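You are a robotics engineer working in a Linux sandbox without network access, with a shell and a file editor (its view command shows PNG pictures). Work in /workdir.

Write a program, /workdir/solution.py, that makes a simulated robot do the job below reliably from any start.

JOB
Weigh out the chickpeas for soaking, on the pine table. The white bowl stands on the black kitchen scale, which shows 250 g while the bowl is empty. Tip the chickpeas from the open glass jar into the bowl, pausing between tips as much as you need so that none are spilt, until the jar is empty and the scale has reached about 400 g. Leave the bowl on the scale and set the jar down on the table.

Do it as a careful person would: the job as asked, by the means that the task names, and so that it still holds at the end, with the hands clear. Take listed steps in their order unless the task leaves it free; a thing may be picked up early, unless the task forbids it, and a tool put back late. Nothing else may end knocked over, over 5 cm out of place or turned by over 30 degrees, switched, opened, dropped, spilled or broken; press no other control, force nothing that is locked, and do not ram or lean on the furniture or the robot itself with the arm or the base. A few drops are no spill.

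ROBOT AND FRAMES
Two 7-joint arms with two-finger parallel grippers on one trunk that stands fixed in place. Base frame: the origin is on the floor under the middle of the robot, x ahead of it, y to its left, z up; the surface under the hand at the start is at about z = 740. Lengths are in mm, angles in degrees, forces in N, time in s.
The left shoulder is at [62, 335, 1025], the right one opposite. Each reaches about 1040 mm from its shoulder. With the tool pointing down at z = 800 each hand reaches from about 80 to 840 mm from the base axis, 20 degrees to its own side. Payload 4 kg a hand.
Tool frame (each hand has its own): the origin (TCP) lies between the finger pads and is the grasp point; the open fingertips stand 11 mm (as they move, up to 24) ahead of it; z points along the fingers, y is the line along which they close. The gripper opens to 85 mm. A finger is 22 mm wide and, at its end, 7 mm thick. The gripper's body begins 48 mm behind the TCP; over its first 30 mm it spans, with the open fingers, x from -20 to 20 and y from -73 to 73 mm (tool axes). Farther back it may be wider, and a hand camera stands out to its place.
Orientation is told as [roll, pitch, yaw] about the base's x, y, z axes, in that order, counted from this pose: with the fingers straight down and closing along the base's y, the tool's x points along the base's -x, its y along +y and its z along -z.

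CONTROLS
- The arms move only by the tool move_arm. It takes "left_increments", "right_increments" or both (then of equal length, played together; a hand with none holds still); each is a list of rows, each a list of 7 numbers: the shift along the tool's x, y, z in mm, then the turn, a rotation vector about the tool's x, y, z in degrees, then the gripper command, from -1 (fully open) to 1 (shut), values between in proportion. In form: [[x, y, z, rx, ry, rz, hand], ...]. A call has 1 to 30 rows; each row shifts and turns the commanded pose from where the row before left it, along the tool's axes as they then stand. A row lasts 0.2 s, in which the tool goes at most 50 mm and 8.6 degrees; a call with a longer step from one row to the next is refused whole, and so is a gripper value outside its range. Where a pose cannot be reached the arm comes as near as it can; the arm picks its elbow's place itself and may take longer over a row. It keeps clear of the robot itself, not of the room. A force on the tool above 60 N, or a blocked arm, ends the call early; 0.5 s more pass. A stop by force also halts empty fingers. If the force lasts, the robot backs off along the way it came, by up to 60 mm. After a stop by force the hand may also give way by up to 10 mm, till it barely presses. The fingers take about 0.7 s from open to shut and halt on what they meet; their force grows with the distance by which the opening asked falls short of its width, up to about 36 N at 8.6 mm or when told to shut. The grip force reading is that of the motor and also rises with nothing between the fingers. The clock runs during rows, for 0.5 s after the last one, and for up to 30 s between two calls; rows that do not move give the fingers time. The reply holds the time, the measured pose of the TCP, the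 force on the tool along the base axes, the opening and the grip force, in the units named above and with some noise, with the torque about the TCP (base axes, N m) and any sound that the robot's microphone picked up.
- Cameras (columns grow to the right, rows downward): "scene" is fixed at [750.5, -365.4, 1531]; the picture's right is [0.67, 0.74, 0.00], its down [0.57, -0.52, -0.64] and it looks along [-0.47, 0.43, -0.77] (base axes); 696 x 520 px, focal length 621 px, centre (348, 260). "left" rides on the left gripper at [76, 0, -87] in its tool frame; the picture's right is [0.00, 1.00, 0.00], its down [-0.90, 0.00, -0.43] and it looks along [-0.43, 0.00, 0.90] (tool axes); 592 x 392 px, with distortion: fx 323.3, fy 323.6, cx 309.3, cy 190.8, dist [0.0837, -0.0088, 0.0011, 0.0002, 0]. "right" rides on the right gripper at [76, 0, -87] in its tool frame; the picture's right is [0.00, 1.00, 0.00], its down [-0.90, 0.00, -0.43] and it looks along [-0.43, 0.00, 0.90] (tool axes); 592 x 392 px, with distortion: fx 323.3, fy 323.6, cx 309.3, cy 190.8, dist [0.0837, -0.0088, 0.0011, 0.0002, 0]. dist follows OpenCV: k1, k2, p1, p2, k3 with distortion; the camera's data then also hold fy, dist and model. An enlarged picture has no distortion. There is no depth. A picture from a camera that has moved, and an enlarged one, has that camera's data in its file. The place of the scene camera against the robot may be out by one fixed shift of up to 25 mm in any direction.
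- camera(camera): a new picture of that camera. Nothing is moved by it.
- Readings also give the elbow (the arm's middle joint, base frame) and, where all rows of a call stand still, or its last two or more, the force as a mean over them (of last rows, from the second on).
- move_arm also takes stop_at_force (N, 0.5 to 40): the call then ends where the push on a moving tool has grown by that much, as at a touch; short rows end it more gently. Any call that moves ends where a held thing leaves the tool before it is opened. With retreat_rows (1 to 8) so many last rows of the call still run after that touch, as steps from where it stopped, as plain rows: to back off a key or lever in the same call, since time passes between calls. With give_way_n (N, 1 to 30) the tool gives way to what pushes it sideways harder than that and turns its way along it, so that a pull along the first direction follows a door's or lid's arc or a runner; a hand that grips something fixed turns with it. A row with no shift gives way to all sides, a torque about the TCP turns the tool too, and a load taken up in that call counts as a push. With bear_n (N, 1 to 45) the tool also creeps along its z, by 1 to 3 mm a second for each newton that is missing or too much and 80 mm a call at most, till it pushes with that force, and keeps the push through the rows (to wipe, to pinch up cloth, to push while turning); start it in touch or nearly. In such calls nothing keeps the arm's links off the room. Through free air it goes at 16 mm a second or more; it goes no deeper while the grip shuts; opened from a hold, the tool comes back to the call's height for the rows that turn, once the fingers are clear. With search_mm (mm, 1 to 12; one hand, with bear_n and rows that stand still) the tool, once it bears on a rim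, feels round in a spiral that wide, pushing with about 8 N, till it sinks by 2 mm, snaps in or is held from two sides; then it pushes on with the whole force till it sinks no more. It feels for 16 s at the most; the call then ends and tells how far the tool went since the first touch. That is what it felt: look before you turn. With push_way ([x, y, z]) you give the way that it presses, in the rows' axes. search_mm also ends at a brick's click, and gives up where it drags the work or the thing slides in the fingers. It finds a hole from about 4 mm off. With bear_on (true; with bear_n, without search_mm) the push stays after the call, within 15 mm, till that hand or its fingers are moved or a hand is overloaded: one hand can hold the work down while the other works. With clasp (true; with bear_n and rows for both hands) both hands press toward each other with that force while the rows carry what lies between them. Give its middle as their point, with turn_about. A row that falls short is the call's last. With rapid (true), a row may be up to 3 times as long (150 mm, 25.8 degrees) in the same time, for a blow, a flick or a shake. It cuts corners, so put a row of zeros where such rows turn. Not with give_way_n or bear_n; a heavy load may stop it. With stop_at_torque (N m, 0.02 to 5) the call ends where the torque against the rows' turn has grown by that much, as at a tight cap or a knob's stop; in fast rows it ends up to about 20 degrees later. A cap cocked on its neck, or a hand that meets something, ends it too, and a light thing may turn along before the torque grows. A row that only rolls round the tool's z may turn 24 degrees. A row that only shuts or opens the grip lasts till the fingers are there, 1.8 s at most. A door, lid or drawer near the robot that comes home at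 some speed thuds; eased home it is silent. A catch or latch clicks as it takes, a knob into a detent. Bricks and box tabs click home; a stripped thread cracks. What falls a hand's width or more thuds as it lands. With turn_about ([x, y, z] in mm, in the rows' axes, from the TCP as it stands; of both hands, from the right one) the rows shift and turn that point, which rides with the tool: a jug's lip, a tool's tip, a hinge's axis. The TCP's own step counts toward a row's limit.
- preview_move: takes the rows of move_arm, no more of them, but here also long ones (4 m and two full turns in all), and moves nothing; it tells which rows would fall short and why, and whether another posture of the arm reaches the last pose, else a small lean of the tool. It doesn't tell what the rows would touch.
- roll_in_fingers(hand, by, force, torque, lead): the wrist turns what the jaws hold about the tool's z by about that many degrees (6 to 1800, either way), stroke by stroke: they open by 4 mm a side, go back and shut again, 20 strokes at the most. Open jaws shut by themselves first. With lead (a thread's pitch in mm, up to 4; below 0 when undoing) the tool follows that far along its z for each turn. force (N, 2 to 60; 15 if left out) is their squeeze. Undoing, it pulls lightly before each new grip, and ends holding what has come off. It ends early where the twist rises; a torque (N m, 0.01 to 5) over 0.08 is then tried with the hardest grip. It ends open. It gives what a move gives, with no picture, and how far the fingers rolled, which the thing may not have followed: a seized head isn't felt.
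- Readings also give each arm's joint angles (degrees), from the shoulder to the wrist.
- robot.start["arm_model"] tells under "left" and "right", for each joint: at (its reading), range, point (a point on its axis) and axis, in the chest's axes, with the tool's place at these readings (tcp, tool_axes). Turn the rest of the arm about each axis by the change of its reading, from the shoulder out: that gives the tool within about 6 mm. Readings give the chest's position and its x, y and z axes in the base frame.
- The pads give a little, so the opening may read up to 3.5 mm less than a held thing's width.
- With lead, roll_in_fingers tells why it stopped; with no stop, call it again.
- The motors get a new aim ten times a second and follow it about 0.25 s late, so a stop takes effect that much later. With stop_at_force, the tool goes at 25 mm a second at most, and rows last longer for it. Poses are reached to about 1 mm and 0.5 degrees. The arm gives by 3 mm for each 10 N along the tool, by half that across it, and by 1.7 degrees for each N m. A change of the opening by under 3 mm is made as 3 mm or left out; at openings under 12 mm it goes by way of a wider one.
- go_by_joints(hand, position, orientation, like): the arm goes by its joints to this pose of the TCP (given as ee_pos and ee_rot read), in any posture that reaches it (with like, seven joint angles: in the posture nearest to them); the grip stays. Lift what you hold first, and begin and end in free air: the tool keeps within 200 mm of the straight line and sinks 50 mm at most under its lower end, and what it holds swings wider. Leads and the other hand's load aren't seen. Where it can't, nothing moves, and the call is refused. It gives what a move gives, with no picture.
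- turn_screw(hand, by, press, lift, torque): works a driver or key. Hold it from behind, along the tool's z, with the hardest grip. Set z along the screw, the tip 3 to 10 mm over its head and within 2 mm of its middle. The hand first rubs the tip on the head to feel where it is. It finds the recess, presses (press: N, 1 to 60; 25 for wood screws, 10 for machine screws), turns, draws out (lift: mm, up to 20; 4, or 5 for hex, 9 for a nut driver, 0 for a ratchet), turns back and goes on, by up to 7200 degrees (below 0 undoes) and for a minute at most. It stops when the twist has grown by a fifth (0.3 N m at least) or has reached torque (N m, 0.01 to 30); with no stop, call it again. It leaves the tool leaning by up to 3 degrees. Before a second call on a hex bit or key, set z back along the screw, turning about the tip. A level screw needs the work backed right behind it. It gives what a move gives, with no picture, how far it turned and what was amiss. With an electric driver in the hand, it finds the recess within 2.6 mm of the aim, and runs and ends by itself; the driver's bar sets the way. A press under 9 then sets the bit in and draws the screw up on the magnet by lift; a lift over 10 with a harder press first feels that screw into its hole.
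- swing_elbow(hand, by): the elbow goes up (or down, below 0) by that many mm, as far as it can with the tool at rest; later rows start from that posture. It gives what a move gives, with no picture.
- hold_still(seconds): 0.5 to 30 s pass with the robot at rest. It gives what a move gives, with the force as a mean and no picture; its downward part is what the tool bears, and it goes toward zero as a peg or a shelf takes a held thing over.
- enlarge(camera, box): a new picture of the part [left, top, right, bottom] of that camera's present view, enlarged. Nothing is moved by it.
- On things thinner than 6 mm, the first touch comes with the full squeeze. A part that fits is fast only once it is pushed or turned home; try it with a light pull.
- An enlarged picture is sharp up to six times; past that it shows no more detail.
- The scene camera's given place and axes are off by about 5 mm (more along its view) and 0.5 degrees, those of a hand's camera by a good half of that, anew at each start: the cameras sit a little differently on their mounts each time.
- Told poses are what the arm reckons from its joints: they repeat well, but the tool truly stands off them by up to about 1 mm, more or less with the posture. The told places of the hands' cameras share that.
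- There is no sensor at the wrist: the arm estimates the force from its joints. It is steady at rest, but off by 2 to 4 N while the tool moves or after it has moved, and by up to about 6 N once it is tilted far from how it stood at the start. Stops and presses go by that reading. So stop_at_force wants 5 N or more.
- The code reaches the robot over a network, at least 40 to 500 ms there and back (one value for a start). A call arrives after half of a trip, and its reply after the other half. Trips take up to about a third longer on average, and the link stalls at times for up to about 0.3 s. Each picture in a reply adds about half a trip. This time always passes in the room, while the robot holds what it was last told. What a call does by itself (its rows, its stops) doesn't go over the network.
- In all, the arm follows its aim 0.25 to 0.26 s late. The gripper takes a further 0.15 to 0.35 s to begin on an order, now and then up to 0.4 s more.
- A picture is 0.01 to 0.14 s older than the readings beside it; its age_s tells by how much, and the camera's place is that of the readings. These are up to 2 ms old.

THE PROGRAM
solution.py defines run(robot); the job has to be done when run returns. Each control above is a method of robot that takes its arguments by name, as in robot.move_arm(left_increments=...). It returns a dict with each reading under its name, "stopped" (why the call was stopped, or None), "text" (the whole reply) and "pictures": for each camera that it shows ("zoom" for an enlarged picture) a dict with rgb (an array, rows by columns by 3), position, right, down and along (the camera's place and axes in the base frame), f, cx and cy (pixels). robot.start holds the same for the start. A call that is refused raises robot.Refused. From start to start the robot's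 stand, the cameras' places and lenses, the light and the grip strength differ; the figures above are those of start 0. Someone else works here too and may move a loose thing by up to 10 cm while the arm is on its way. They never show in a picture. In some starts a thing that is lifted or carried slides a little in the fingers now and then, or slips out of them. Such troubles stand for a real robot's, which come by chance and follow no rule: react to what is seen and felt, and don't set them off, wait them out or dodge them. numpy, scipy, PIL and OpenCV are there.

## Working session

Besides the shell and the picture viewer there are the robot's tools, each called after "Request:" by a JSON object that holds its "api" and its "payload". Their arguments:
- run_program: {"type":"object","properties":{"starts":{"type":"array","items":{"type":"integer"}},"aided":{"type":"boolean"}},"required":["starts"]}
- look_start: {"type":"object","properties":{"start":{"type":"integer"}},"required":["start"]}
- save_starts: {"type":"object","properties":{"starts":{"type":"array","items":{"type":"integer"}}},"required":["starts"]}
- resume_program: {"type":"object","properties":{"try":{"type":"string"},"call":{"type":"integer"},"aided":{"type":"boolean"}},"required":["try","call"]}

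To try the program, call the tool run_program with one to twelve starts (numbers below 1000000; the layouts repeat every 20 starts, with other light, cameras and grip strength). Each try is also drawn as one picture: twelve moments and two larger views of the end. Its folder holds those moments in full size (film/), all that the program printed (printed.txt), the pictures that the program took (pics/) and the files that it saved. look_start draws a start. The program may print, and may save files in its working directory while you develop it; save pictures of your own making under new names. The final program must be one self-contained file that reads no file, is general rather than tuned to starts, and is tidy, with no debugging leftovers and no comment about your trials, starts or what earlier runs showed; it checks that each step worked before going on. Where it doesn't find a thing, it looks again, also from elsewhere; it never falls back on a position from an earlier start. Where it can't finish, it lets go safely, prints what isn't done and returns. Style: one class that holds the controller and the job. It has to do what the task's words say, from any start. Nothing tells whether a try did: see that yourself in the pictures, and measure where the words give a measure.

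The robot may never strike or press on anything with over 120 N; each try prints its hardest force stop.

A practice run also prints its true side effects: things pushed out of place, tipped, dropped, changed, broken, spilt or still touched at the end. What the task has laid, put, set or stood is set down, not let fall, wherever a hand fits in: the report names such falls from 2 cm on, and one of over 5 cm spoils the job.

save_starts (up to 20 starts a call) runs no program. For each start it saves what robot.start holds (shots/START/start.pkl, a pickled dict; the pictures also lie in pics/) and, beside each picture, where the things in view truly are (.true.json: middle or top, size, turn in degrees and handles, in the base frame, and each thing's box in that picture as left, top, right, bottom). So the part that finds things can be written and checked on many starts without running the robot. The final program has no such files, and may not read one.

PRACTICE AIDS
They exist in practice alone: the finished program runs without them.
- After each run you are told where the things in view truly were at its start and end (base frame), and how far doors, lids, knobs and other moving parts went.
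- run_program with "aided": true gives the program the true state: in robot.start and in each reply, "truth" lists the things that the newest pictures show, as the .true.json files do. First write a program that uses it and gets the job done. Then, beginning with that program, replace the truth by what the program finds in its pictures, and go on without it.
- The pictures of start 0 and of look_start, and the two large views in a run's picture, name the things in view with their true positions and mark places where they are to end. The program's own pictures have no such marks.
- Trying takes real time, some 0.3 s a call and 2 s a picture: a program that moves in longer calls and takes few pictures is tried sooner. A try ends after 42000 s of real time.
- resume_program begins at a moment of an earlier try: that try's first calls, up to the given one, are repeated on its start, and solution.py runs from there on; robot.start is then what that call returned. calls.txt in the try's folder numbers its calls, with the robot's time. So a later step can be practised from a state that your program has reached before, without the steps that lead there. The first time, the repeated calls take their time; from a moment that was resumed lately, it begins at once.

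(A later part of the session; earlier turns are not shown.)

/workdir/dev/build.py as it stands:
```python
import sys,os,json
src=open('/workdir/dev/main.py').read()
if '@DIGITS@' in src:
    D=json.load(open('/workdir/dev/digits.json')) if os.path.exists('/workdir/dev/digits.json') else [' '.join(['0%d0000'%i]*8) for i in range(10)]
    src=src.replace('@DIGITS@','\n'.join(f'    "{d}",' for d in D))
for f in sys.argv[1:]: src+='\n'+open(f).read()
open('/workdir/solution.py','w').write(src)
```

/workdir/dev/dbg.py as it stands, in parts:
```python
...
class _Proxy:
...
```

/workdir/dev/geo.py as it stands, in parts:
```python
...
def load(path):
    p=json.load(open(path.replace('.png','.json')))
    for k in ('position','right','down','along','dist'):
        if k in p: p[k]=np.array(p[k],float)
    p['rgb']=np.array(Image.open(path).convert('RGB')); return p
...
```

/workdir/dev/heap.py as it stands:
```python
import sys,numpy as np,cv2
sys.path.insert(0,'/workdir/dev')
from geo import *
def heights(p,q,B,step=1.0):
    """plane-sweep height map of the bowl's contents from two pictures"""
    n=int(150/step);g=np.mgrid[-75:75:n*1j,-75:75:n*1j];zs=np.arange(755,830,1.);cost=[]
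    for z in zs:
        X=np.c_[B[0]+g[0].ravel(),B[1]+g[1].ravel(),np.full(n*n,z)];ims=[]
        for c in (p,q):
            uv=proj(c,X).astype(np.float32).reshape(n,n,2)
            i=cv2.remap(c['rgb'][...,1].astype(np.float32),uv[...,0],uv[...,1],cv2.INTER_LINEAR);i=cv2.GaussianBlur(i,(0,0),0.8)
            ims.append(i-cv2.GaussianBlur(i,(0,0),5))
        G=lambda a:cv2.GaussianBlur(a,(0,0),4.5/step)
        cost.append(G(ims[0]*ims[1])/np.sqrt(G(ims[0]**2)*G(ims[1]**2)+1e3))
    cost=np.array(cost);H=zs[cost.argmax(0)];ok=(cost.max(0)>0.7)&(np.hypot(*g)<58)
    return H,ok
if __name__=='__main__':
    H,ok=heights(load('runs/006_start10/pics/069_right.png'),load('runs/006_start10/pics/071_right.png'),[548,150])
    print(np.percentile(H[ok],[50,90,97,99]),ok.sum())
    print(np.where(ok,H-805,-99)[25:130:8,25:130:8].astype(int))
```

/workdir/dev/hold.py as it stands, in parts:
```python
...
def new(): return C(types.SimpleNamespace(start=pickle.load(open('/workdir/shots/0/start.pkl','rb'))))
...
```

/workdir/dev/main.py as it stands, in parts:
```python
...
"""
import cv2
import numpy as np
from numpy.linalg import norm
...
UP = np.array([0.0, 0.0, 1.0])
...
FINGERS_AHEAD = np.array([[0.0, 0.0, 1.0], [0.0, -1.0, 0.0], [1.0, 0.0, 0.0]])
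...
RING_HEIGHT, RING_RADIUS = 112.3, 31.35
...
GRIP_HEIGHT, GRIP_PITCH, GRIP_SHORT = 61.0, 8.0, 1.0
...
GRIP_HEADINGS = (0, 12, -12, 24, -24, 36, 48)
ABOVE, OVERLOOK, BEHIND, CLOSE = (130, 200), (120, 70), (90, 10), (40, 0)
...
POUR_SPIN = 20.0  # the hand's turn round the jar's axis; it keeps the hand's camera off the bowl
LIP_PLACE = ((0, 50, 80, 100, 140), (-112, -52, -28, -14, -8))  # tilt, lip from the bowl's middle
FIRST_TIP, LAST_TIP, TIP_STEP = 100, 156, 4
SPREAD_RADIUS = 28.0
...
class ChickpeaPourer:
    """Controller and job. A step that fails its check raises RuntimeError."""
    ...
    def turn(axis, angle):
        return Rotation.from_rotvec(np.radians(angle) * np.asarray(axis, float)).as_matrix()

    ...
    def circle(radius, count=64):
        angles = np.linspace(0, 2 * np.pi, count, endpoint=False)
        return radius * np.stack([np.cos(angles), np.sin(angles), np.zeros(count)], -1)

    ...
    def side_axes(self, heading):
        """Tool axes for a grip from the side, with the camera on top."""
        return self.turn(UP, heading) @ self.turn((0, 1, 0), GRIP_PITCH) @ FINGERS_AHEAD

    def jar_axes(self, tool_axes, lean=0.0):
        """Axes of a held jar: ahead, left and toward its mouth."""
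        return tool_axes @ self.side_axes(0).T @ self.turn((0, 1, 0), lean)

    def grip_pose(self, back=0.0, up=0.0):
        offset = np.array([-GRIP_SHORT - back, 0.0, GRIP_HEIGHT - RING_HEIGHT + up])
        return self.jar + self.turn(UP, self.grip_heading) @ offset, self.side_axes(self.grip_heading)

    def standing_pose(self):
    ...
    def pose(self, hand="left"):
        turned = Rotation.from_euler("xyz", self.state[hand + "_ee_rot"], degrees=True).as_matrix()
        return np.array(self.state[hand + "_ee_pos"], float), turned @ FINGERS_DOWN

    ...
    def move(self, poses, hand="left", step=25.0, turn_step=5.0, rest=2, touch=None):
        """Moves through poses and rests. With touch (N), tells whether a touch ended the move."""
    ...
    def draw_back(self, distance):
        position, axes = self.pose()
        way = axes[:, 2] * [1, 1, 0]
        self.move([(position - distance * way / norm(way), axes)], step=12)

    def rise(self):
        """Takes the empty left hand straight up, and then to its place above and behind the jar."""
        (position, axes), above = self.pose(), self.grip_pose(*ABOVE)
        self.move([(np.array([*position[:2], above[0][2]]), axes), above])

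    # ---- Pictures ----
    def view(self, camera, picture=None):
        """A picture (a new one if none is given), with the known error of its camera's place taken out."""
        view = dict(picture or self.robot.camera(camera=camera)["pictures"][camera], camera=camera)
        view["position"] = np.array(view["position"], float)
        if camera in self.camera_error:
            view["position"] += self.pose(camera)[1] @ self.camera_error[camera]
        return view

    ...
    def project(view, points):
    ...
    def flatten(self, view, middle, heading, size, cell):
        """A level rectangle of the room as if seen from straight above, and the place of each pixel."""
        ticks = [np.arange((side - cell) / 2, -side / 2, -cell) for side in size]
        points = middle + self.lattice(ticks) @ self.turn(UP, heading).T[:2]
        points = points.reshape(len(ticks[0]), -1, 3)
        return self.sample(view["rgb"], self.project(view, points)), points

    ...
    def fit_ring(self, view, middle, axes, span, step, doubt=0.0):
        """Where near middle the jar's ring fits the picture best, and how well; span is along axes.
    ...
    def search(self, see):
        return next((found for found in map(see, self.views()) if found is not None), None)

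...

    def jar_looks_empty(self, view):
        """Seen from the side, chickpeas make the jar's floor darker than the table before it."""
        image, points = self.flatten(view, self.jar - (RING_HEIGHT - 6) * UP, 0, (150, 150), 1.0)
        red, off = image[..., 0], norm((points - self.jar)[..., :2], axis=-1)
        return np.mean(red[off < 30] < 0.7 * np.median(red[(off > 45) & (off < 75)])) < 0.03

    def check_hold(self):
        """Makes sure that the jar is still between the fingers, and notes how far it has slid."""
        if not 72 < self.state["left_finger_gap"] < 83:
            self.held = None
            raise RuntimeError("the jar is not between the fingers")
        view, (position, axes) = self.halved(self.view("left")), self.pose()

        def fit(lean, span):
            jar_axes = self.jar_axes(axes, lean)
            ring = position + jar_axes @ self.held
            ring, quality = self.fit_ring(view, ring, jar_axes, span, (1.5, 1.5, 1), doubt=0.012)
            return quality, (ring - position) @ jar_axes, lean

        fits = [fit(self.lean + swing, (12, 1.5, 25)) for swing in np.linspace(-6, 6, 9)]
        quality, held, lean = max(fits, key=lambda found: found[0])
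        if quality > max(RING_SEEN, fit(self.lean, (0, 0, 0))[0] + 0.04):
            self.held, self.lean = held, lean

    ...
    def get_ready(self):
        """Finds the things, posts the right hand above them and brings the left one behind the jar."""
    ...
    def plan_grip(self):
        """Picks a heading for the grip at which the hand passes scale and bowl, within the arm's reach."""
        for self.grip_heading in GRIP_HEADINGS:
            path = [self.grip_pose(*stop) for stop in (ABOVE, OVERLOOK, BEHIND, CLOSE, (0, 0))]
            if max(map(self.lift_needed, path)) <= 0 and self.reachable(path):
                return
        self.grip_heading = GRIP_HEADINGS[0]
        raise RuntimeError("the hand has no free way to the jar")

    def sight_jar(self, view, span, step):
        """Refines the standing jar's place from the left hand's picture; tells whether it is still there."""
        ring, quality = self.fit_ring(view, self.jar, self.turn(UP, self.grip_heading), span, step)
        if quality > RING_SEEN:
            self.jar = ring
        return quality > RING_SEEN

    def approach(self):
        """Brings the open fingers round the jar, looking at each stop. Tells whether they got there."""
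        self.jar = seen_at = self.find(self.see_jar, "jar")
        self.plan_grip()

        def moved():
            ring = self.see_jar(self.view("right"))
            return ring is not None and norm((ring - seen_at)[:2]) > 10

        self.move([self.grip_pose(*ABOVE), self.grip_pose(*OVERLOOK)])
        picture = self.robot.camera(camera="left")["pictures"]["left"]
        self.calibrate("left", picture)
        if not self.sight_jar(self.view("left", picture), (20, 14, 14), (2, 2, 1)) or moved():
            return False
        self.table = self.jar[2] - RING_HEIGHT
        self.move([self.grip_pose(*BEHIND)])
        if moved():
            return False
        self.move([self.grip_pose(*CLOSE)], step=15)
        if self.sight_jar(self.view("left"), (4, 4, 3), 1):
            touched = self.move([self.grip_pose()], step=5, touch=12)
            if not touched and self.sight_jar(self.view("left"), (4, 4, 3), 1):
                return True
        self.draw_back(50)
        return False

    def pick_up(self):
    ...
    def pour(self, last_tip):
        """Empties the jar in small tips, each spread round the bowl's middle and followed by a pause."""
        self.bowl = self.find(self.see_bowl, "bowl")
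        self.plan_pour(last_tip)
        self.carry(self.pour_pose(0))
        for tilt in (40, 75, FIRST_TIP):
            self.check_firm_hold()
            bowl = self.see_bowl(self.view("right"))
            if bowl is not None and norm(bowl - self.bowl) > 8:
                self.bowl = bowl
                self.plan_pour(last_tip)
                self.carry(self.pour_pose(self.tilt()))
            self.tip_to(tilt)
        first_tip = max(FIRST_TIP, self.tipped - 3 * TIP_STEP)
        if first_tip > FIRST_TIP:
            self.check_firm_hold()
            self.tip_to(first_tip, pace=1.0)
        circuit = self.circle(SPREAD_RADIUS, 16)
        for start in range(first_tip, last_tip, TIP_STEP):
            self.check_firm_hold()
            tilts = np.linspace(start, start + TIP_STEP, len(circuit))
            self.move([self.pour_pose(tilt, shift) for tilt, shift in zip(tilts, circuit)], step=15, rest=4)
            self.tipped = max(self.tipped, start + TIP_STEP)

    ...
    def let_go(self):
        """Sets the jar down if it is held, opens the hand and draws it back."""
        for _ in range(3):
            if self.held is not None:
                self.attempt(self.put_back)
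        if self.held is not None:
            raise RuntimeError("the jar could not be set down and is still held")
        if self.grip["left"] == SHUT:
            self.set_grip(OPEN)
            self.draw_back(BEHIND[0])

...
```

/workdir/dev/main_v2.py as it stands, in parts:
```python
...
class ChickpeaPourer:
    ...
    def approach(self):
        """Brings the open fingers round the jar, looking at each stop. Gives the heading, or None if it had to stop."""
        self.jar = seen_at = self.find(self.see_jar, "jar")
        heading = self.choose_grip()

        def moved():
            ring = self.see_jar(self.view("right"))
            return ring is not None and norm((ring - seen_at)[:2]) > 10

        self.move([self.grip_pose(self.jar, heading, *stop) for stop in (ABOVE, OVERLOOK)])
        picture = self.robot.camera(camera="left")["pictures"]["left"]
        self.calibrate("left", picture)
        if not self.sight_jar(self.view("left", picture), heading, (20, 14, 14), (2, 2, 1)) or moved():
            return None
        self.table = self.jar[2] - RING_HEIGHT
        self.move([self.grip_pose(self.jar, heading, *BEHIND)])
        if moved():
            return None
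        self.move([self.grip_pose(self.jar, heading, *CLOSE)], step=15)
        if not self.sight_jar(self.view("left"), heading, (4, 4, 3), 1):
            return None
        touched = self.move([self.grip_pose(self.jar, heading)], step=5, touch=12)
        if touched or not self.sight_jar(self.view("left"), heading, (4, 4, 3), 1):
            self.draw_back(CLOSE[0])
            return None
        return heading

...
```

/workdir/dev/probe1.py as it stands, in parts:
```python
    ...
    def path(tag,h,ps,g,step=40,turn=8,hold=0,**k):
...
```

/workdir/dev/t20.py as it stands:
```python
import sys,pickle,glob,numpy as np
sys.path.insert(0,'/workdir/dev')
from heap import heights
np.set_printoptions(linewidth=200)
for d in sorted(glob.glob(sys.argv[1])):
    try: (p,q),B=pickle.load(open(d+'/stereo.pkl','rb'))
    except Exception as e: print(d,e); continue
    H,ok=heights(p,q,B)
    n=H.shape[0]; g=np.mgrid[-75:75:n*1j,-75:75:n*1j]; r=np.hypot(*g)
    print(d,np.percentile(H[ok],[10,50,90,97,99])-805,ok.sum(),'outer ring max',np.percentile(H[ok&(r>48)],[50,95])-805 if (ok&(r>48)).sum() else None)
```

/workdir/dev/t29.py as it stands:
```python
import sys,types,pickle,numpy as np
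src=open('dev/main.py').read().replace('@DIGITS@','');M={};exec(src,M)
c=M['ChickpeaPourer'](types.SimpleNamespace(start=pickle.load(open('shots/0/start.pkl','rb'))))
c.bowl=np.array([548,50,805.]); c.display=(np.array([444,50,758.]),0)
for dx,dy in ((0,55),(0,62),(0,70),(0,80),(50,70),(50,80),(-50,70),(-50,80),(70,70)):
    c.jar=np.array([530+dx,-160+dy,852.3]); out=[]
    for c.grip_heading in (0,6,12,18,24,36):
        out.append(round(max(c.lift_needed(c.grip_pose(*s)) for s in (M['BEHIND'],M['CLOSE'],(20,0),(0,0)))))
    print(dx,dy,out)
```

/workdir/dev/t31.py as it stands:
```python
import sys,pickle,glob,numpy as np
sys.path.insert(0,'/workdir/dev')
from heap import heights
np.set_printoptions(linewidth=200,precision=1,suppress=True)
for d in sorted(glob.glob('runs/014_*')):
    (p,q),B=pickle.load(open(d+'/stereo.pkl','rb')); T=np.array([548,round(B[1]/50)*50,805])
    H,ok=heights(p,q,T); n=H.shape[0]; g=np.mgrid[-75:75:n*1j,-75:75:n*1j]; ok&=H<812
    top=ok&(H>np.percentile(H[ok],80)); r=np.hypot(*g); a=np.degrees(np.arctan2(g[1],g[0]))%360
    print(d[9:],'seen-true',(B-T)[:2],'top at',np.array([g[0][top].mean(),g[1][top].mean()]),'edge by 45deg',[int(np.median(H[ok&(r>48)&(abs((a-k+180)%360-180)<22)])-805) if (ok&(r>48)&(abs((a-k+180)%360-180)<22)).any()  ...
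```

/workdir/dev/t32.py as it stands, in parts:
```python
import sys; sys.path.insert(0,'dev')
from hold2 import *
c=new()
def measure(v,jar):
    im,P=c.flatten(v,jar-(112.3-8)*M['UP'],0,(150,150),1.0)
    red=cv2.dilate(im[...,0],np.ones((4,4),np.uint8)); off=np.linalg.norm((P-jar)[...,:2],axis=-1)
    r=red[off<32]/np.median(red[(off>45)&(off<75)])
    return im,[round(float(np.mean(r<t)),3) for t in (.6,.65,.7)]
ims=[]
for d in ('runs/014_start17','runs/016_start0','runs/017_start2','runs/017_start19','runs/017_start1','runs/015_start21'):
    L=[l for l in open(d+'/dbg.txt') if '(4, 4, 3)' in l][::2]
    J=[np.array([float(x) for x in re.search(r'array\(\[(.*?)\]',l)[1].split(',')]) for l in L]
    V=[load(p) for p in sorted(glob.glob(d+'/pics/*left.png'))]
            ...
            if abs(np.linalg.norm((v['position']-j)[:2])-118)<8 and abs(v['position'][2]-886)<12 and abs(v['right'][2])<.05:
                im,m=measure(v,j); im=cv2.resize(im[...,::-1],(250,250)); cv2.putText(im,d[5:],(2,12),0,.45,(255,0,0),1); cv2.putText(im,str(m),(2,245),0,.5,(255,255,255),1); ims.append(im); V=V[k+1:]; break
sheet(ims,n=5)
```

View /tmp/m.png

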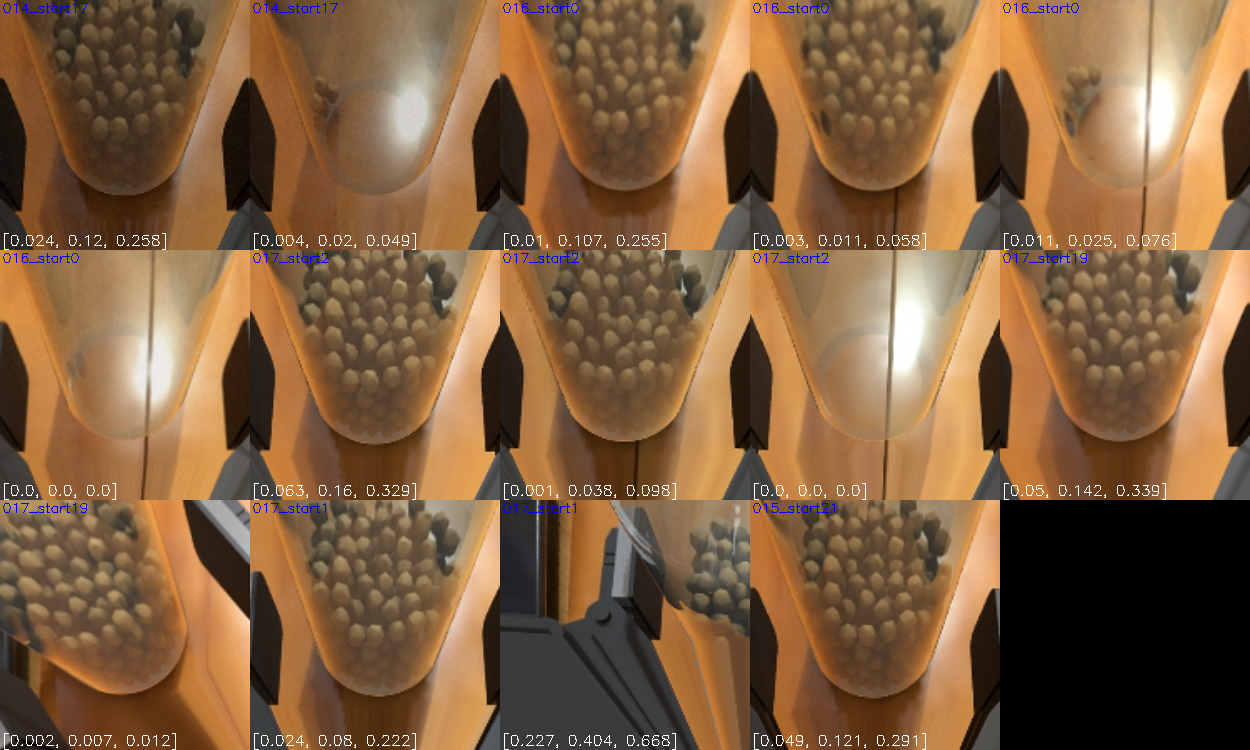

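```bash
cd /workdir && sed -i 's/red=cv2.dilate(im\[...,0\],np.ones((4,4),np.uint8))/red=cv2.morphologyEx(im[...,0],cv2.MORPH_CLOSE,np.ones((5,5),np.uint8))/; s/ims.append(im); V=/print(d[5:],m); ims.append(im); V=/' dev/t32.py && python3 dev/t32.py && python3 - <<'E'
s=open('/workdir/dev/main.py').read()
def rep(a,b):
    global s
    assert s.count(a)==1,(s.count(a),a)
    s=s.replace(a,b)
rep('import cv2\n','from itertools import cycle\n\nimport cv2\n')
rep('''        offset = np.array([-GRIP_SHORT - back, 0.0, GRIP_HEIGHT - RING_HEIGHT + up])
        return self.jar + self.turn(UP, self.grip_heading) @ offset, self.side_axes(self.grip_heading)
''','''        """A pose on the way to the jar; the hand swings left only near it, to keep off the right arm."""
        heading = np.interp(back, (CLOSE[0], ABOVE[0]), (self.grip_heading, min(self.grip_heading, 0)))
        offset = np.array([-GRIP_SHORT - back, 0.0, GRIP_HEIGHT - RING_HEIGHT + up])
        return self.jar + self.turn(UP, heading) @ offset, self.side_axes(heading)
''')
rep('''        """Takes the empty left hand straight up, and then to its place above and behind the jar."""
        (position, axes), above = self.pose(), self.grip_pose(*ABOVE)
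        self.move([(np.array([*position[:2], above[0][2]]), axes), above])
''','''        """Lifts the empty left hand clear, and takes it to its place above and behind the jar."""
        (position, axes), above = self.pose(), self.grip_pose(*ABOVE)
        self.move([(position + min(OVERLOOK[1], above[0][2] - position[2]) * UP, axes), above])
''')
rep('''        self.draw_back(50)
        return False''','''        self.draw_back(CLOSE[0])
        return False''')
rep('''            self.draw_back(BEHIND[0])''','''            self.draw_back(CLOSE[0])''')
rep('''        ring, quality = self.fit_ring(view, self.jar, self.turn(UP, self.grip_heading), span, step)''','''        ring, quality = self.fit_ring(view, self.jar, self.jar_axes(self.pose()[1]), span, step)''')
a=s.index('    def jar_looks_empty('); b=s.index('    def check_hold(')
s=s[:a]+'''    def jar_looks_empty(self, view):
        """Seen from the side, chickpeas are blots on the jar's floor, darker than the table round it."""
        image, points = self.flatten(view, self.jar - (RING_HEIGHT - 8) * UP, 0, (150, 150), 1.0)
        red = cv2.morphologyEx(image[..., 0], cv2.MORPH_CLOSE, np.ones((5, 5), np.uint8))
        off = norm((points - self.jar)[..., :2], axis=-1)
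        return np.mean(red[off < 32] < 0.7 * np.median(red[(off > 45) & (off < 75)])) < 0.03

'''+s[b:]
rep('circuit = self.circle(SPREAD_RADIUS, 16)','circuit = cycle(self.circle(SPREAD_RADIUS, 20))')
rep('tilts = np.linspace(start, start + TIP_STEP, len(circuit))','tilts = np.linspace(start, start + TIP_STEP, 16)')
open('/workdir/dev/main.py','w').write(s)
E
cat > dev/reloc.py <<'E'
def run(robot):
    c=ChickpeaPourer(_Proxy(robot)); c.get_ready(); c.pick_up()
    y=round((c.bowl[1]-50)/50); k=int(sum(robot.start['left_ee_pos'])*10)%2
    *shift,h={(0,0):(55,75,30),(0,1):(0,74,24),(1,0):(-70,-70,-12),(1,1):(0,0,0),(2,0):(0,0,0),(2,1):(0,0,0)}[y,k]
    old=c.jar.copy(); c.jar=old+[*shift,0]; c.grip_heading=h; print('relocated by',shift)
    c.let_go(); c.rise(); c.jar=old; c.grip_heading=0; c.rise()
    c.get_ready=lambda:None
    c.run()
    A=c.turn((0,1,0),30)@FINGERS_AHEAD; out=[]
    for dy in (-70,10):
        c.move([(np.array([c.bowl[0]-90,c.bowl[1]+dy,975.]),A)],step=35,turn_step=7,rest=3)
        v=c.view('left'); u=c.project(v,c.bowl+c.circle(85)); box=np.clip([u.min(0),u.max(0)],0,[592,392]).astype(int).ravel().tolist()
        out.append(c.view('left',robot.enlarge(camera='left',box=box)['pictures']['zoom']))
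    _p.dump((out,c.bowl),open('stereo.pkl','wb'))
E
python3 dev/build.py dev/dbg.py dev/reloc.py
```

```text
014_start17 [0.0, 0.0, 0.117]
014_start17 [0.004, 0.023, 0.059]
016_start0 [0.0, 0.0, 0.117]
016_start0 [0.0, 0.0, 0.013]
016_start0 [0.017, 0.025, 0.07]
016_start0 [0.0, 0.0, 0.0]
017_start2 [0.0, 0.063, 0.134]
017_start2 [0.0, 0.0, 0.016]
017_start2 [0.0, 0.0, 0.0]
017_start19 [0.0, 0.024, 0.125]
017_start19 [0.0, 0.0, 0.008]
017_start1 [0.0, 0.0, 0.035]
017_start1 [0.256, 0.279, 0.314]
015_start21 [0.0, 0.0, 0.102]
```

Request:
{"api": "run_program", "payload": {"starts": [0,9,2,19,4,1], "aided": true}}

```text
start 0: the program ran to its end; ended at 198 s after 110 calls; force stops 0; side effects: none; picture: runs/018_start0/film.png
truly, at the start (base frame, mm): chickpea jar middle [530.0, -160.0, 804.0], turned -90.0 degrees; bowl middle [548.0, 50.0, 781.0], turned -90.0 degrees; kitchen scale tare button middle [444.0, -5.0, 759.0], slid to -0.0 (shut 0.0, open 2.0); kitchen scale middle [530.0, 50.0, 749.0], turned -90.0 degrees
truly, at the end (base frame, mm): chickpea jar middle [533.0, -86.0, 804.0], turned -69.0 degrees; bowl middle [548.0, 50.0, 781.0], turned -90.0 degrees; kitchen scale tare button middle [444.0, -5.0, 759.0], slid to -0.0 (shut 0.0, open 2.0); kitchen scale middle [530.0, 50.0, 749.0], turned -90.0 degrees
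truly, parts that move: kitchen scale tare button slides from 0 (shut) to 2 (open) mm: -0 at the start, -0 to -0 on the way, -0 at the end
At first the scale shows 250 g.
relocated by [0, 74]
The scale shows 400 g; the jar looks empty.
Done: the chickpeas are weighed out and the empty jar stands on the table.

start 9: the program ran to its end; ended at 63 s after 73 calls; force stops 0; side effects: none; picture: runs/018_start9/film.png
truly, at the start (base frame, mm): chickpea jar middle [530.0, -160.0, 804.0], turned -90.0 degrees; bowl middle [548.0, 50.0, 781.0], turned -90.0 degrees; kitchen scale middle [530.0, 50.0, 749.0], turned -90.0 degrees; kitchen scale tare button middle [444.0, -5.0, 759.0], slid to -0.0 (shut 0.0, open 2.0)
truly, at the end (base frame, mm): chickpea jar middle [585.0, -85.0, 804.0], turned -60.0 degrees; bowl middle [548.0, 50.0, 781.0], turned -90.0 degrees; kitchen scale tare button middle [444.0, -5.0, 759.0], slid to -0.0 (shut 0.0, open 2.0); kitchen scale middle [530.0, 50.0, 749.0], turned -90.0 degrees
truly, parts that move: kitchen scale tare button slides from 0 (shut) to 2 (open) mm: -0 at the start, -0 to -0 on the way, -0 at the end
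At first the scale shows 250 g.
relocated by [55, 75]
Broken off: the hand has no free way to the jar.
The scale shows 250 g; the jar looks not empty.
Broken off: the hand has no free way to the jar.
The scale shows 250 g; the jar looks not empty.
Broken off: the hand has no free way to the jar.
The scale shows 250 g; the jar looks not empty.
Broken off: the hand has no free way to the jar.
The scale shows 250 g; the jar looks not empty.
Broken off: the hand has no free way to the jar.
The scale shows 250 g; the jar looks not empty.
Broken off: the hand has no free way to the jar.
The scale shows 250 g; the jar looks not empty.
Not done: the jar is not yet empty.

start 2: the program ran to its end; ended at 191 s after 110 calls; force stops 0; side effects: none; picture: runs/018_start2/film.png
truly, at the start (base frame, mm): chickpea jar middle [530.0, -110.0, 804.0], turned -90.0 degrees; bowl middle [548.0, 100.0, 781.0], turned -90.0 degrees; kitchen scale tare button middle [444.0, 45.0, 759.0], slid to -0.0 (shut 0.0, open 2.0); kitchen scale middle [530.0, 100.0, 749.0], turned -90.0 degrees
truly, at the end (base frame, mm): chickpea jar middle [461.0, -180.0, 804.0], turned -103.0 degrees; bowl middle [548.0, 100.0, 781.0], turned -90.0 degrees; kitchen scale tare button middle [444.0, 45.0, 759.0], slid to -0.0 (shut 0.0, open 2.0); kitchen scale middle [530.0, 100.0, 749.0], turned -90.0 degrees
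truly, parts that move: kitchen scale tare button slides from 0 (shut) to 2 (open) mm: -0 at the start, -0 to -0 on the way, -0 at the end
At first the scale shows 250 g.
relocated by [-70, -70]
The scale shows 400 g; the jar looks empty.
Done: the chickpeas are weighed out and the empty jar stands on the table.

start 19: the program ran to its end; ended at 195 s after 110 calls; force stops 0; side effects: none; picture: runs/018_start19/film.png
truly, at the start (base frame, mm): chickpea jar middle [530.0, -110.0, 804.0], turned -90.0 degrees; bowl middle [548.0, 100.0, 781.0], turned -90.0 degrees; kitchen scale tare button middle [444.0, 45.0, 759.0], slid to -0.0 (shut 0.0, open 2.0); kitchen scale middle [530.0, 100.0, 749.0], turned -90.0 degrees
truly, at the end (base frame, mm): chickpea jar middle [530.0, -109.0, 804.0], turned -90.0 degrees; bowl middle [548.0, 100.0, 781.0], turned -90.0 degrees; kitchen scale tare button middle [444.0, 45.0, 759.0], slid to -0.0 (shut 0.0, open 2.0); kitchen scale middle [530.0, 100.0, 749.0], turned -90.0 degrees
truly, parts that move: kitchen scale tare button slides from 0 (shut) to 2 (open) mm: -0 at the start, -0 to -0 on the way, -0 at the end
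At first the scale shows 250 g.
relocated by [0, 0]
The scale shows 400 g; the jar looks empty.
Done: the chickpeas are weighed out and the empty jar stands on the table.

start 4: the program ran to its end; ended at 209 s after 110 calls; force stops 0; side effects: none; picture: runs/018_start4/film.png
truly, at the start (base frame, mm): chickpea jar middle [530.0, -60.0, 804.0], turned -90.0 degrees; bowl middle [548.0, 150.0, 781.0], turned -90.0 degrees; kitchen scale tare button middle [444.0, 95.0, 759.0], slid to -0.0 (shut 0.0, open 2.0); kitchen scale middle [530.0, 150.0, 749.0], turned -90.0 degrees
truly, at the end (base frame, mm): chickpea jar middle [534.0, -59.0, 804.0], turned -76.0 degrees; bowl middle [548.0, 150.0, 781.0], turned -90.0 degrees; kitchen scale tare button middle [444.0, 95.0, 759.0], slid to -0.0 (shut 0.0, open 2.0); kitchen scale middle [530.0, 150.0, 749.0], turned -90.0 degrees
truly, parts that move: kitchen scale tare button slides from 0 (shut) to 2 (open) mm: -0 at the start, -0 to -0 on the way, -0 at the end
At first the scale shows 250 g.
relocated by [0, 0]
The scale shows 400 g; the jar looks empty.
Done: the chickpeas are weighed out and the empty jar stands on the table.

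start 1: the program ran to its end; ended at 180 s after 110 calls; force stops 0; side effects: none; picture: runs/018_start1/film.png
truly, at the start (base frame, mm): chickpea jar middle [530.0, -60.0, 804.0], turned -90.0 degrees; bowl middle [548.0, 150.0, 781.0], turned -90.0 degrees; kitchen scale tare button middle [444.0, 95.0, 759.0], slid to -0.0 (shut 0.0, open 2.0); kitchen scale middle [530.0, 150.0, 749.0], turned -90.0 degrees
truly, at the end (base frame, mm): chickpea jar middle [534.0, -61.0, 804.0], turned -90.0 degrees; bowl middle [548.0, 150.0, 781.0], turned -90.0 degrees; kitchen scale tare button middle [444.0, 95.0, 759.0], slid to -0.0 (shut 0.0, open 2.0); kitchen scale middle [530.0, 150.0, 749.0], turned -90.0 degrees
truly, parts that move: kitchen scale tare button slides from 0 (shut) to 2 (open) mm: -0 at the start, -0 to -0 on the way, -0 at the end
At first the scale shows 250 g.
relocated by [0, 0]
The scale shows 400 g; the jar looks empty.
Done: the chickpeas are weighed out and the empty jar stands on the table.
```

```bash
cd /workdir && grep -E "preview|see_jar|see_bowl" runs/018_start9/dbg.txt | sed -n 2,12p | cut -c1-150; for s in 0 2; do grep -E "plan_grip|approach|plan_pour" runs/018_start$s/dbg.txt | cut -d' ' -f2,3 | tr '\n' '|'; echo; done; sed -i 's/(0,55),(0,62),(0,70),(0,80),(50,70),(50,80),(-50,70),(-50,80),(70,70)/(55,75),(57,78),(30,80),(60,80)/; s/(0,6,12,18,24,36)/(0,12,24,30,36,42,48)/' dev/t29.py; python3 dev/t29.py; sed -i "s/runs\/014_\*/runs\/018_*[0124]/" dev/t31.py; python3 dev/t31.py; python3 dev/t20.py 'runs/018_*'
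cat > dev/t33.py <<'E'
import sys; sys.path.insert(0,'dev')
from hold2 import *
np.set_printoptions(precision=3,suppress=True,linewidth=200)
c=new()
def measure(v,jar):
    im,P=c.flatten(v,jar-(112.3-8)*M['UP'],0,(150,150),1.0); out=[]
    off=np.linalg.norm((P-jar)[...,:2],axis=-1)
    for k in (3,4):
        red=cv2.morphologyEx(im[...,0],cv2.MORPH_CLOSE,np.ones((k,k),np.uint8))
        r=red[off<32]/np.median(red[(off>45)&(off<75)]); out+=[np.mean(r<t) for t in (.7,.74,.78)]
    return np.array(out)
rows={'full':[],'2g':[],'empty':[]}
for d in sorted(glob.glob('runs/01[45678]_*')):
    L=[l for l in open(d+'/dbg.txt') if '(4, 4, 3)' in l][::2]
    J=[np.array([float(x) for x in re.search(r'array\(\[(.*?)\]',l)[1].split(',')]) for l in L]
    V=[load(p) for p in sorted(glob.glob(d+'/pics/*left.png'))]; n=0
    for v in V:
        if abs(v['right'][2])>.05 or abs(v['position'][2]-886)>20: continue
        js=[j for j in J if abs(np.linalg.norm((v['position']-j)[:2])-118)<10 and abs((j-v['position'])@v['right'])<10]
        if not js: continue
        j,q=c.fit_ring(v,js[-1],np.eye(3),(8,8,3),1)
        if q<.36 or abs(np.linalg.norm((v['position']-j)[:2])-118)>12: continue
        t={('014_start17',1):'2g',('016_start0',2):'2g',('016_start0',3):'empty',('017_start2',2):'empty'}.get((d[5:],n),'empty' if d[5:8]=='018' and n==2 else 'full'); n+=1
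        rows[t].append(measure(v,j))
for t,r in rows.items(): r=np.array(r); print(t,len(r),'min',r.min(0),'10%',np.percentile(r,10,axis=0),'max',r.max(0))
E
python3 dev/t33.py
```

```text
4 see_bowl [543.6  48.2 805. ] cpu 0.2
5 see_jar [ 526.5 -161.1  852.3] cpu 0.3
9 see_jar [ 526.6 -161.4  852.3] cpu 0.3
10   preview every row is in reach
13 see_jar [ 526.6 -161.4  852.3] cpu 0.3
15 see_jar [ 526.6 -161.4  851.8] cpu 0.2
32 see_jar [581.9 -85.2 851.8] cpu 0.3
33   preview left hand would fall short: row 4, 5 (row 4: joint 4 at its end (1 is at the shoulder); short by 8.0 mm and 4.0 degrees; no clear posture
38 see_jar [582.  -85.2 851.8] cpu 0.2
39   preview left hand would fall short: row 4, 5 (row 4: joint 4 at its end (1 is at the shoulder); short by 8.0 mm and 4.0 degrees; no clear posture
44 see_jar [582.  -85.1 851.8] cpu 0.2
plan_grip 0|approach True|plan_grip 36|approach True|plan_pour 100|
plan_grip 0|approach True|plan_grip 0|approach True|plan_pour 116|
55 75 [30, 30, 18, 16, 10, 1, -10]
57 78 [30, 30, 30, 26, 21, 12, -1]
30 80 [30, 30, 30, 30, 29, 13, -5]
60 80 [30, 30, 30, 30, 27, 19, 7]
start0 seen-true [ 0.9 -4.4] top at [11.3 10.9] edge by 45deg [-22, -17, -16, -29, -27, -31, -33, -30]
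start1 seen-true [0.5 0.2] top at [14.9 11.9] edge by 45deg [-21, -20, -15, -20, -21, -28, -33, -28]
start2 seen-true [-4.4 -2.2] top at [10.  4.] edge by 45deg [-17, -22, -20, -18, -28, -31, -32, -26]
start4 seen-true [1.2 1. ] top at [-5.2 17.3] edge by 45deg [-21, -17, -6, -18, -20, -29, -30, -32]
runs/018_start0 [-32. -19. -12. -10.   0.] 8615 outer ring max [-25.   0.]
runs/018_start1 [-30. -18. -11.  -9.  -8.] 8740 outer ring max [-23. -16.]
runs/018_start19 [-34. -23.  -7.  -3.  -2.] 9131 outer ring max [-23.  -4.]
runs/018_start2 [-31. -19. -11.  -6.  -3.] 8761 outer ring max [-23. -14.]
runs/018_start4 [-29. -18.  -8.  -3.  24.] 8775 outer ring max [-22.5  -1. ]
runs/018_start9 [-45. -30.   4.  23.  24.] 3108 outer ring max [-24.  23.]
full 52 min [0. 0. 0. 0. 0. 0.] 10% [0.012 0.024 0.081 0.01  0.022 0.081] max [0.24  0.39  0.515 0.208 0.347 0.486]
2g 2 min [0.068 0.095 0.116 0.073 0.1   0.126] 10% [0.07  0.097 0.118 0.076 0.103 0.128] max [0.085 0.113 0.128 0.105 0.132 0.146]
empty 7 min [0. 0. 0. 0. 0. 0.] 10% [0. 0. 0. 0. 0. 0.] max [0.    0.006 0.022 0.    0.    0.012]
```

```bash
cd /workdir && sed -i "s/rows\[t\].append(measure(v,j))/rows[t].append(measure(v,j)); t=='full' and rows[t][-1][5]<0.06 and print(d,n,rows[t][-1])/" dev/t33.py && python3 dev/t33.py | head; python3 - <<'E'
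import pickle,cv2,numpy as np
ims=[]
for s in (0,1,2,4,19):
    (p,q),B=pickle.load(open(f'/workdir/runs/018_start{s}/stereo.pkl','rb'))
    ims.append(np.vstack([cv2.resize(v['rgb'][...,::-1],(340,280)) for v in (p,q)]))
cv2.imwrite('/tmp/m.png',np.hstack(ims))
E
```

```text
runs/016_start2 2 [0. 0. 0. 0. 0. 0.]
runs/016_start4 2 [0. 0. 0. 0. 0. 0.]
runs/017_start1 2 [0.013 0.019 0.024 0.01  0.016 0.02 ]
runs/017_start19 2 [0.013 0.018 0.024 0.01  0.018 0.024]
runs/018_start0 2 [0.    0.003 0.026 0.    0.    0.025]
full 52 min [0. 0. 0. 0. 0. 0.] 10% [0.012 0.024 0.081 0.01  0.022 0.081] max [0.24  0.39  0.515 0.208 0.347 0.486]
2g 2 min [0.068 0.095 0.116 0.073 0.1   0.126] 10% [0.07  0.097 0.118 0.076 0.103 0.128] max [0.085 0.113 0.128 0.105 0.132 0.146]
empty 7 min [0. 0. 0. 0. 0. 0.] 10% [0. 0. 0. 0. 0. 0.] max [0.    0.006 0.022 0.    0.    0.012]
```

View /tmp/m.png

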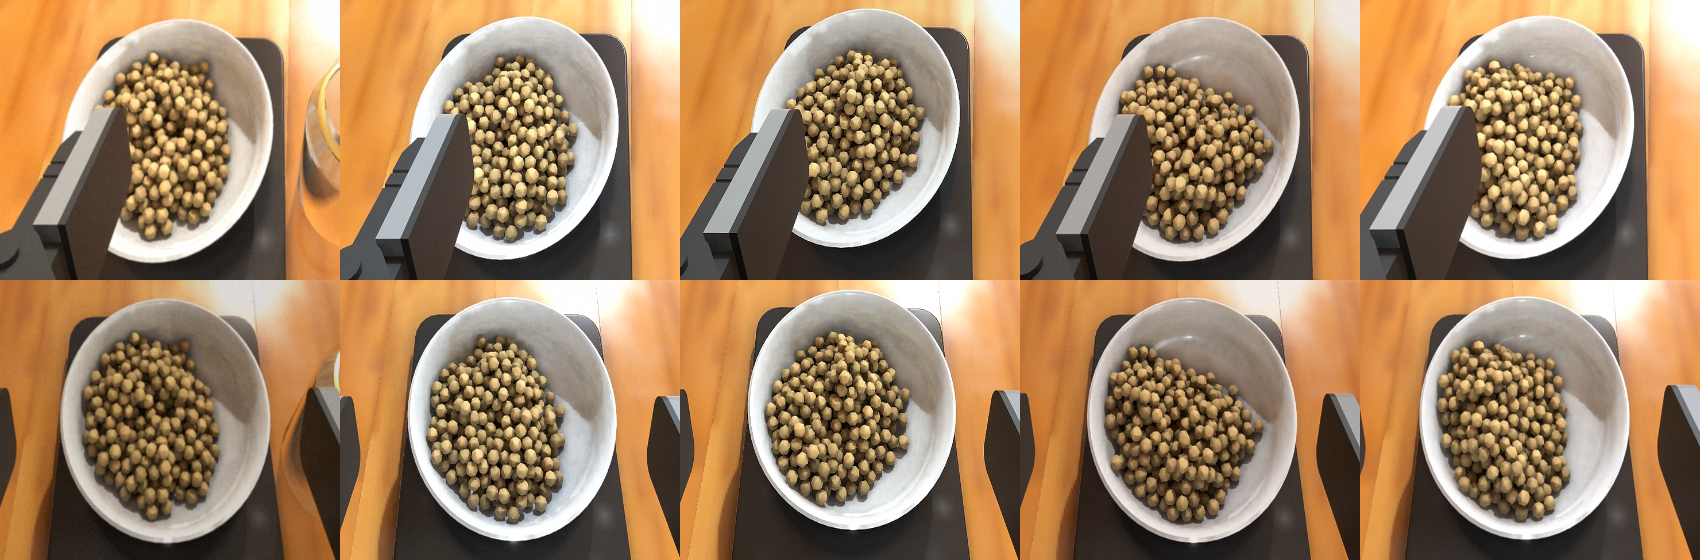

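```bash
cd /workdir && sed -i 's|r=red\[off<32\]/np.median(red\[(off>45)&(off<75)\])|a=red[(off>45)\&(off<75)]; r=red[off<32]/np.median(a[a>a.max()/2])|' dev/t33.py && python3 dev/t33.py | head; python3 - <<'E'
s=open('/workdir/dev/main.py').read()
def rep(a,b):
    global s
    assert s.count(a)==1,(s.count(a),a)
    s=s.replace(a,b)
rep('from itertools import cycle','from itertools import cycle, product')
rep('(-112, -52, -28, -14, -8)','(-112, -54, -34, -22, -16)')
rep('''        for self.grip_heading in GRIP_HEADINGS:
''','''        for tightness, self.grip_heading in product((0, 12, 24), GRIP_HEADINGS):
''')
rep('max(map(self.lift_needed, path)) <= 0 and','max(map(self.lift_needed, path)) <= tightness and')
rep('''        red = cv2.morphologyEx(image[..., 0], cv2.MORPH_CLOSE, np.ones((5, 5), np.uint8))
        off = norm((points - self.jar)[..., :2], axis=-1)
        return np.mean(red[off < 32] < 0.7 * np.median(red[(off > 45) & (off < 75)])) < 0.03
''','''        red = cv2.morphologyEx(image[..., 0], cv2.MORPH_CLOSE, np.ones((4, 4), np.uint8))
        off = norm((points - self.jar)[..., :2], axis=-1)
        table = red[(off > 45) & (off < 75) & (red >= red.max() / 2)]
        return table.size > 0 and np.mean(red[off < 32] < 0.78 * np.median(table)) < 0.05
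''')
open('/workdir/dev/main.py','w').write(s)
E
sed -i 's/(0,1):(0,74,24)/(0,1):(0,0,0)/; s/(1,0):(-70,-70,-12)/(1,0):(0,0,0)/' dev/reloc.py; python3 dev/build.py dev/dbg.py dev/reloc.py
```

```text
full 52 min [0.79  0.845 0.899 0.743 0.814 0.885] 10% [0.806 0.878 0.928 0.81  0.875 0.933] max [0.919 0.954 0.978 0.903 0.949 0.971]
2g 2 min [0.081 0.104 0.135 0.092 0.122 0.145] 10% [0.083 0.106 0.136 0.095 0.124 0.147] max [0.109 0.124 0.147 0.125 0.142 0.167]
empty 7 min [0. 0. 0. 0. 0. 0.] 10% [0. 0. 0. 0. 0. 0.] max [0.003 0.018 0.093 0.    0.011 0.091]
```

Request:
{"api": "run_program", "payload": {"starts": [0,9,2,19,4,1], "aided": true}}

```text
start 0: the program ran to its end; ended at 194 s after 110 calls; force stops 0; side effects: none; picture: runs/019_start0/film.png
truly, at the start (base frame, mm): chickpea jar middle [530.0, -160.0, 804.0], turned -90.0 degrees; bowl middle [548.0, 50.0, 781.0], turned -90.0 degrees; kitchen scale tare button middle [444.0, -5.0, 759.0], slid to -0.0 (shut 0.0, open 2.0); kitchen scale middle [530.0, 50.0, 749.0], turned -90.0 degrees
truly, at the end (base frame, mm): chickpea jar middle [532.0, -162.0, 804.0], turned -76.0 degrees; bowl middle [548.0, 50.0, 781.0], turned -90.0 degrees; kitchen scale tare button middle [444.0, -5.0, 759.0], slid to -0.0 (shut 0.0, open 2.0); kitchen scale middle [530.0, 50.0, 749.0], turned -90.0 degrees
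truly, parts that move: kitchen scale tare button slides from 0 (shut) to 2 (open) mm: -0 at the start, -0 to -0 on the way, -0 at the end
At first the scale shows 250 g.
relocated by [0, 0]
The scale shows 400 g; the jar looks empty.
Done: the chickpeas are weighed out and the empty jar stands on the table.

start 9: the program ran to its end; ended at 188 s after 112 calls; force stops 0; side effects: none; picture: runs/019_start9/film.png
truly, at the start (base frame, mm): chickpea jar middle [530.0, -160.0, 804.0], turned -90.0 degrees; bowl middle [548.0, 50.0, 781.0], turned -90.0 degrees; kitchen scale middle [530.0, 50.0, 749.0], turned -90.0 degrees; kitchen scale tare button middle [444.0, -5.0, 759.0], slid to -0.0 (shut 0.0, open 2.0)
truly, at the end (base frame, mm): chickpea jar middle [588.0, -83.0, 804.0], turned -61.0 degrees; bowl middle [548.0, 50.0, 781.0], turned -90.0 degrees; kitchen scale tare button middle [444.0, -5.0, 759.0], slid to -0.0 (shut 0.0, open 2.0); kitchen scale middle [530.0, 50.0, 749.0], turned -90.0 degrees
truly, parts that move: kitchen scale tare button slides from 0 (shut) to 2 (open) mm: -0 at the start, -0 to -0 on the way, -0 at the end
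At first the scale shows 250 g.
relocated by [55, 75]
The scale shows 400 g; the jar looks empty.
Done: the chickpeas are weighed out and the empty jar stands on the table.

start 2: the program ran to its end; ended at 185 s after 110 calls; force stops 0; side effects: none; picture: runs/019_start2/film.png
truly, at the start (base frame, mm): chickpea jar middle [530.0, -110.0, 804.0], turned -90.0 degrees; bowl middle [548.0, 100.0, 781.0], turned -90.0 degrees; kitchen scale tare button middle [444.0, 45.0, 759.0], slid to -0.0 (shut 0.0, open 2.0); kitchen scale middle [530.0, 100.0, 749.0], turned -90.0 degrees
truly, at the end (base frame, mm): chickpea jar middle [530.0, -109.0, 804.0], turned -90.0 degrees; bowl middle [548.0, 100.0, 781.0], turned -90.0 degrees; kitchen scale tare button middle [444.0, 45.0, 759.0], slid to -0.0 (shut 0.0, open 2.0); kitchen scale middle [530.0, 100.0, 749.0], turned -90.0 degrees
truly, parts that move: kitchen scale tare button slides from 0 (shut) to 2 (open) mm: -0 at the start, -0 to -0 on the way, -0 at the end
At first the scale shows 250 g.
relocated by [0, 0]
The scale shows 400 g; the jar looks empty.
Done: the chickpeas are weighed out and the empty jar stands on the table.

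start 19: the program ran to its end; ended at 197 s after 110 calls; force stops 0; side effects: none; picture: runs/019_start19/film.png
truly, at the start (base frame, mm): chickpea jar middle [530.0, -110.0, 804.0], turned -90.0 degrees; bowl middle [548.0, 100.0, 781.0], turned -90.0 degrees; kitchen scale tare button middle [444.0, 45.0, 759.0], slid to -0.0 (shut 0.0, open 2.0); kitchen scale middle [530.0, 100.0, 749.0], turned -90.0 degrees
truly, at the end (base frame, mm): chickpea jar middle [530.0, -110.0, 804.0], turned -90.0 degrees; bowl middle [548.0, 100.0, 781.0], turned -90.0 degrees; kitchen scale tare button middle [444.0, 45.0, 759.0], slid to -0.0 (shut 0.0, open 2.0); kitchen scale middle [530.0, 100.0, 749.0], turned -90.0 degrees
truly, parts that move: kitchen scale tare button slides from 0 (shut) to 2 (open) mm: -0 at the start, -0 to -0 on the way, -0 at the end
At first the scale shows 250 g.
relocated by [0, 0]
The scale shows 400 g; the jar looks empty.
Done: the chickpeas are weighed out and the empty jar stands on the table.

start 4: the program ran to its end; ended at 325 s after 167 calls; force stops 0; side effects: none; picture: runs/019_start4/film.png
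truly, at the start (base frame, mm): chickpea jar middle [530.0, -60.0, 804.0], turned -90.0 degrees; bowl middle [548.0, 150.0, 781.0], turned -90.0 degrees; kitchen scale tare button middle [444.0, 95.0, 759.0], slid to -0.0 (shut 0.0, open 2.0); kitchen scale middle [530.0, 150.0, 749.0], turned -90.0 degrees
truly, at the end (base frame, mm): chickpea jar middle [533.0, -60.0, 804.0], turned -106.0 degrees; bowl middle [548.0, 150.0, 781.0], turned -90.0 degrees; kitchen scale tare button middle [444.0, 95.0, 759.0], slid to -0.0 (shut 0.0, open 2.0); kitchen scale middle [530.0, 150.0, 749.0], turned -90.0 degrees
truly, parts that move: kitchen scale tare button slides from 0 (shut) to 2 (open) mm: -0 at the start, -0 to -0 on the way, -0 at the end
At first the scale shows 250 g.
relocated by [0, 0]
The scale shows 400 g; the jar looks not empty.
The scale shows 400 g; the jar looks empty.
Done: the chickpeas are weighed out and the empty jar stands on the table.

start 1: the program ran to its end; ended at 181 s after 110 calls; force stops 0; side effects: none; picture: runs/019_start1/film.png
truly, at the start (base frame, mm): chickpea jar middle [530.0, -60.0, 804.0], turned -90.0 degrees; bowl middle [548.0, 150.0, 781.0], turned -90.0 degrees; kitchen scale tare button middle [444.0, 95.0, 759.0], slid to -0.0 (shut 0.0, open 2.0); kitchen scale middle [530.0, 150.0, 749.0], turned -90.0 degrees
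truly, at the end (base frame, mm): chickpea jar middle [531.0, -60.0, 804.0], turned -91.0 degrees; bowl middle [548.0, 150.0, 781.0], turned -90.0 degrees; kitchen scale tare button middle [444.0, 95.0, 759.0], slid to -0.0 (shut 0.0, open 2.0); kitchen scale middle [530.0, 150.0, 749.0], turned -90.0 degrees
truly, parts that move: kitchen scale tare button slides from 0 (shut) to 2 (open) mm: -0 at the start, -0 to -0 on the way, -0 at the end
At first the scale shows 250 g.
relocated by [0, 0]
The scale shows 400 g; the jar looks empty.
Done: the chickpeas are weighed out and the empty jar stands on the table.
```

```bash
cd /workdir && sed -i 's/red\[off < 32\] < 0.78 \*/red[off < 32] < 0.74 */' dev/main.py && sed -i "s/runs\/01\[45678\]_\*/runs\/01[456789]_*/; s/d\[5:8\]=='018' and n==2/d[5:8] in ('018','019') and n>=2/" dev/t33.py && python3 dev/t33.py | head; sed -i "s/runs\/018_\*\[0124\]/runs\/019_*/" dev/t31.py; python3 dev/t31.py; python3 - <<'E'
import pickle,cv2,numpy as np
ims=[]
for s in (0,1,2,4,9,19):
    (p,q),B=pickle.load(open(f'/workdir/runs/019_start{s}/stereo.pkl','rb'))
    ims.append(cv2.resize(q['rgb'][...,::-1],(340,280)))
cv2.imwrite('/tmp/m.png',np.vstack([np.hstack(ims[:3]),np.hstack(ims[3:])]))
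E
```

```text
full 64 min [0.79  0.845 0.899 0.743 0.814 0.885] 10% [0.803 0.877 0.929 0.804 0.875 0.932] max [0.919 0.954 0.978 0.903 0.949 0.971]
2g 2 min [0.081 0.104 0.135 0.092 0.122 0.145] 10% [0.083 0.106 0.136 0.095 0.124 0.147] max [0.109 0.124 0.147 0.125 0.142 0.167]
empty 14 min [0. 0. 0. 0. 0. 0.] 10% [0. 0. 0. 0. 0. 0.] max [0.003 0.018 0.093 0.    0.011 0.091]
start0 seen-true [ 0.5 -3.6] top at [20.6 -2.5] edge by 45deg [-18, -18, -20, -31, -32, -31, -28, -22]
start1 seen-true [0.5 0.2] top at [-2.2  4.1] edge by 45deg [-25, -22, -20, -18, -23, -28, -29, -29]
start19 seen-true [-3.2 -3.4] top at [ 0.5 22.7] edge by 45deg [-24, -17, -11, -17, -20, -28, -32, -30]
start2 seen-true [-4.4 -2.2] top at [-27.5   6. ] edge by 45deg [-17, -26, -25, -12, -15, -20, -27, -32]
start4 seen-true [1.2 1.8] top at [-1.4 21.6] edge by 45deg [-24, -21, -10, -20, -21, -30, -32, -33]
start9 seen-true [-4.  -1.8] top at [ 4.6 14.2] edge by 45deg [-18, -19, -21, -24, -25, -28, -27, -31]
```

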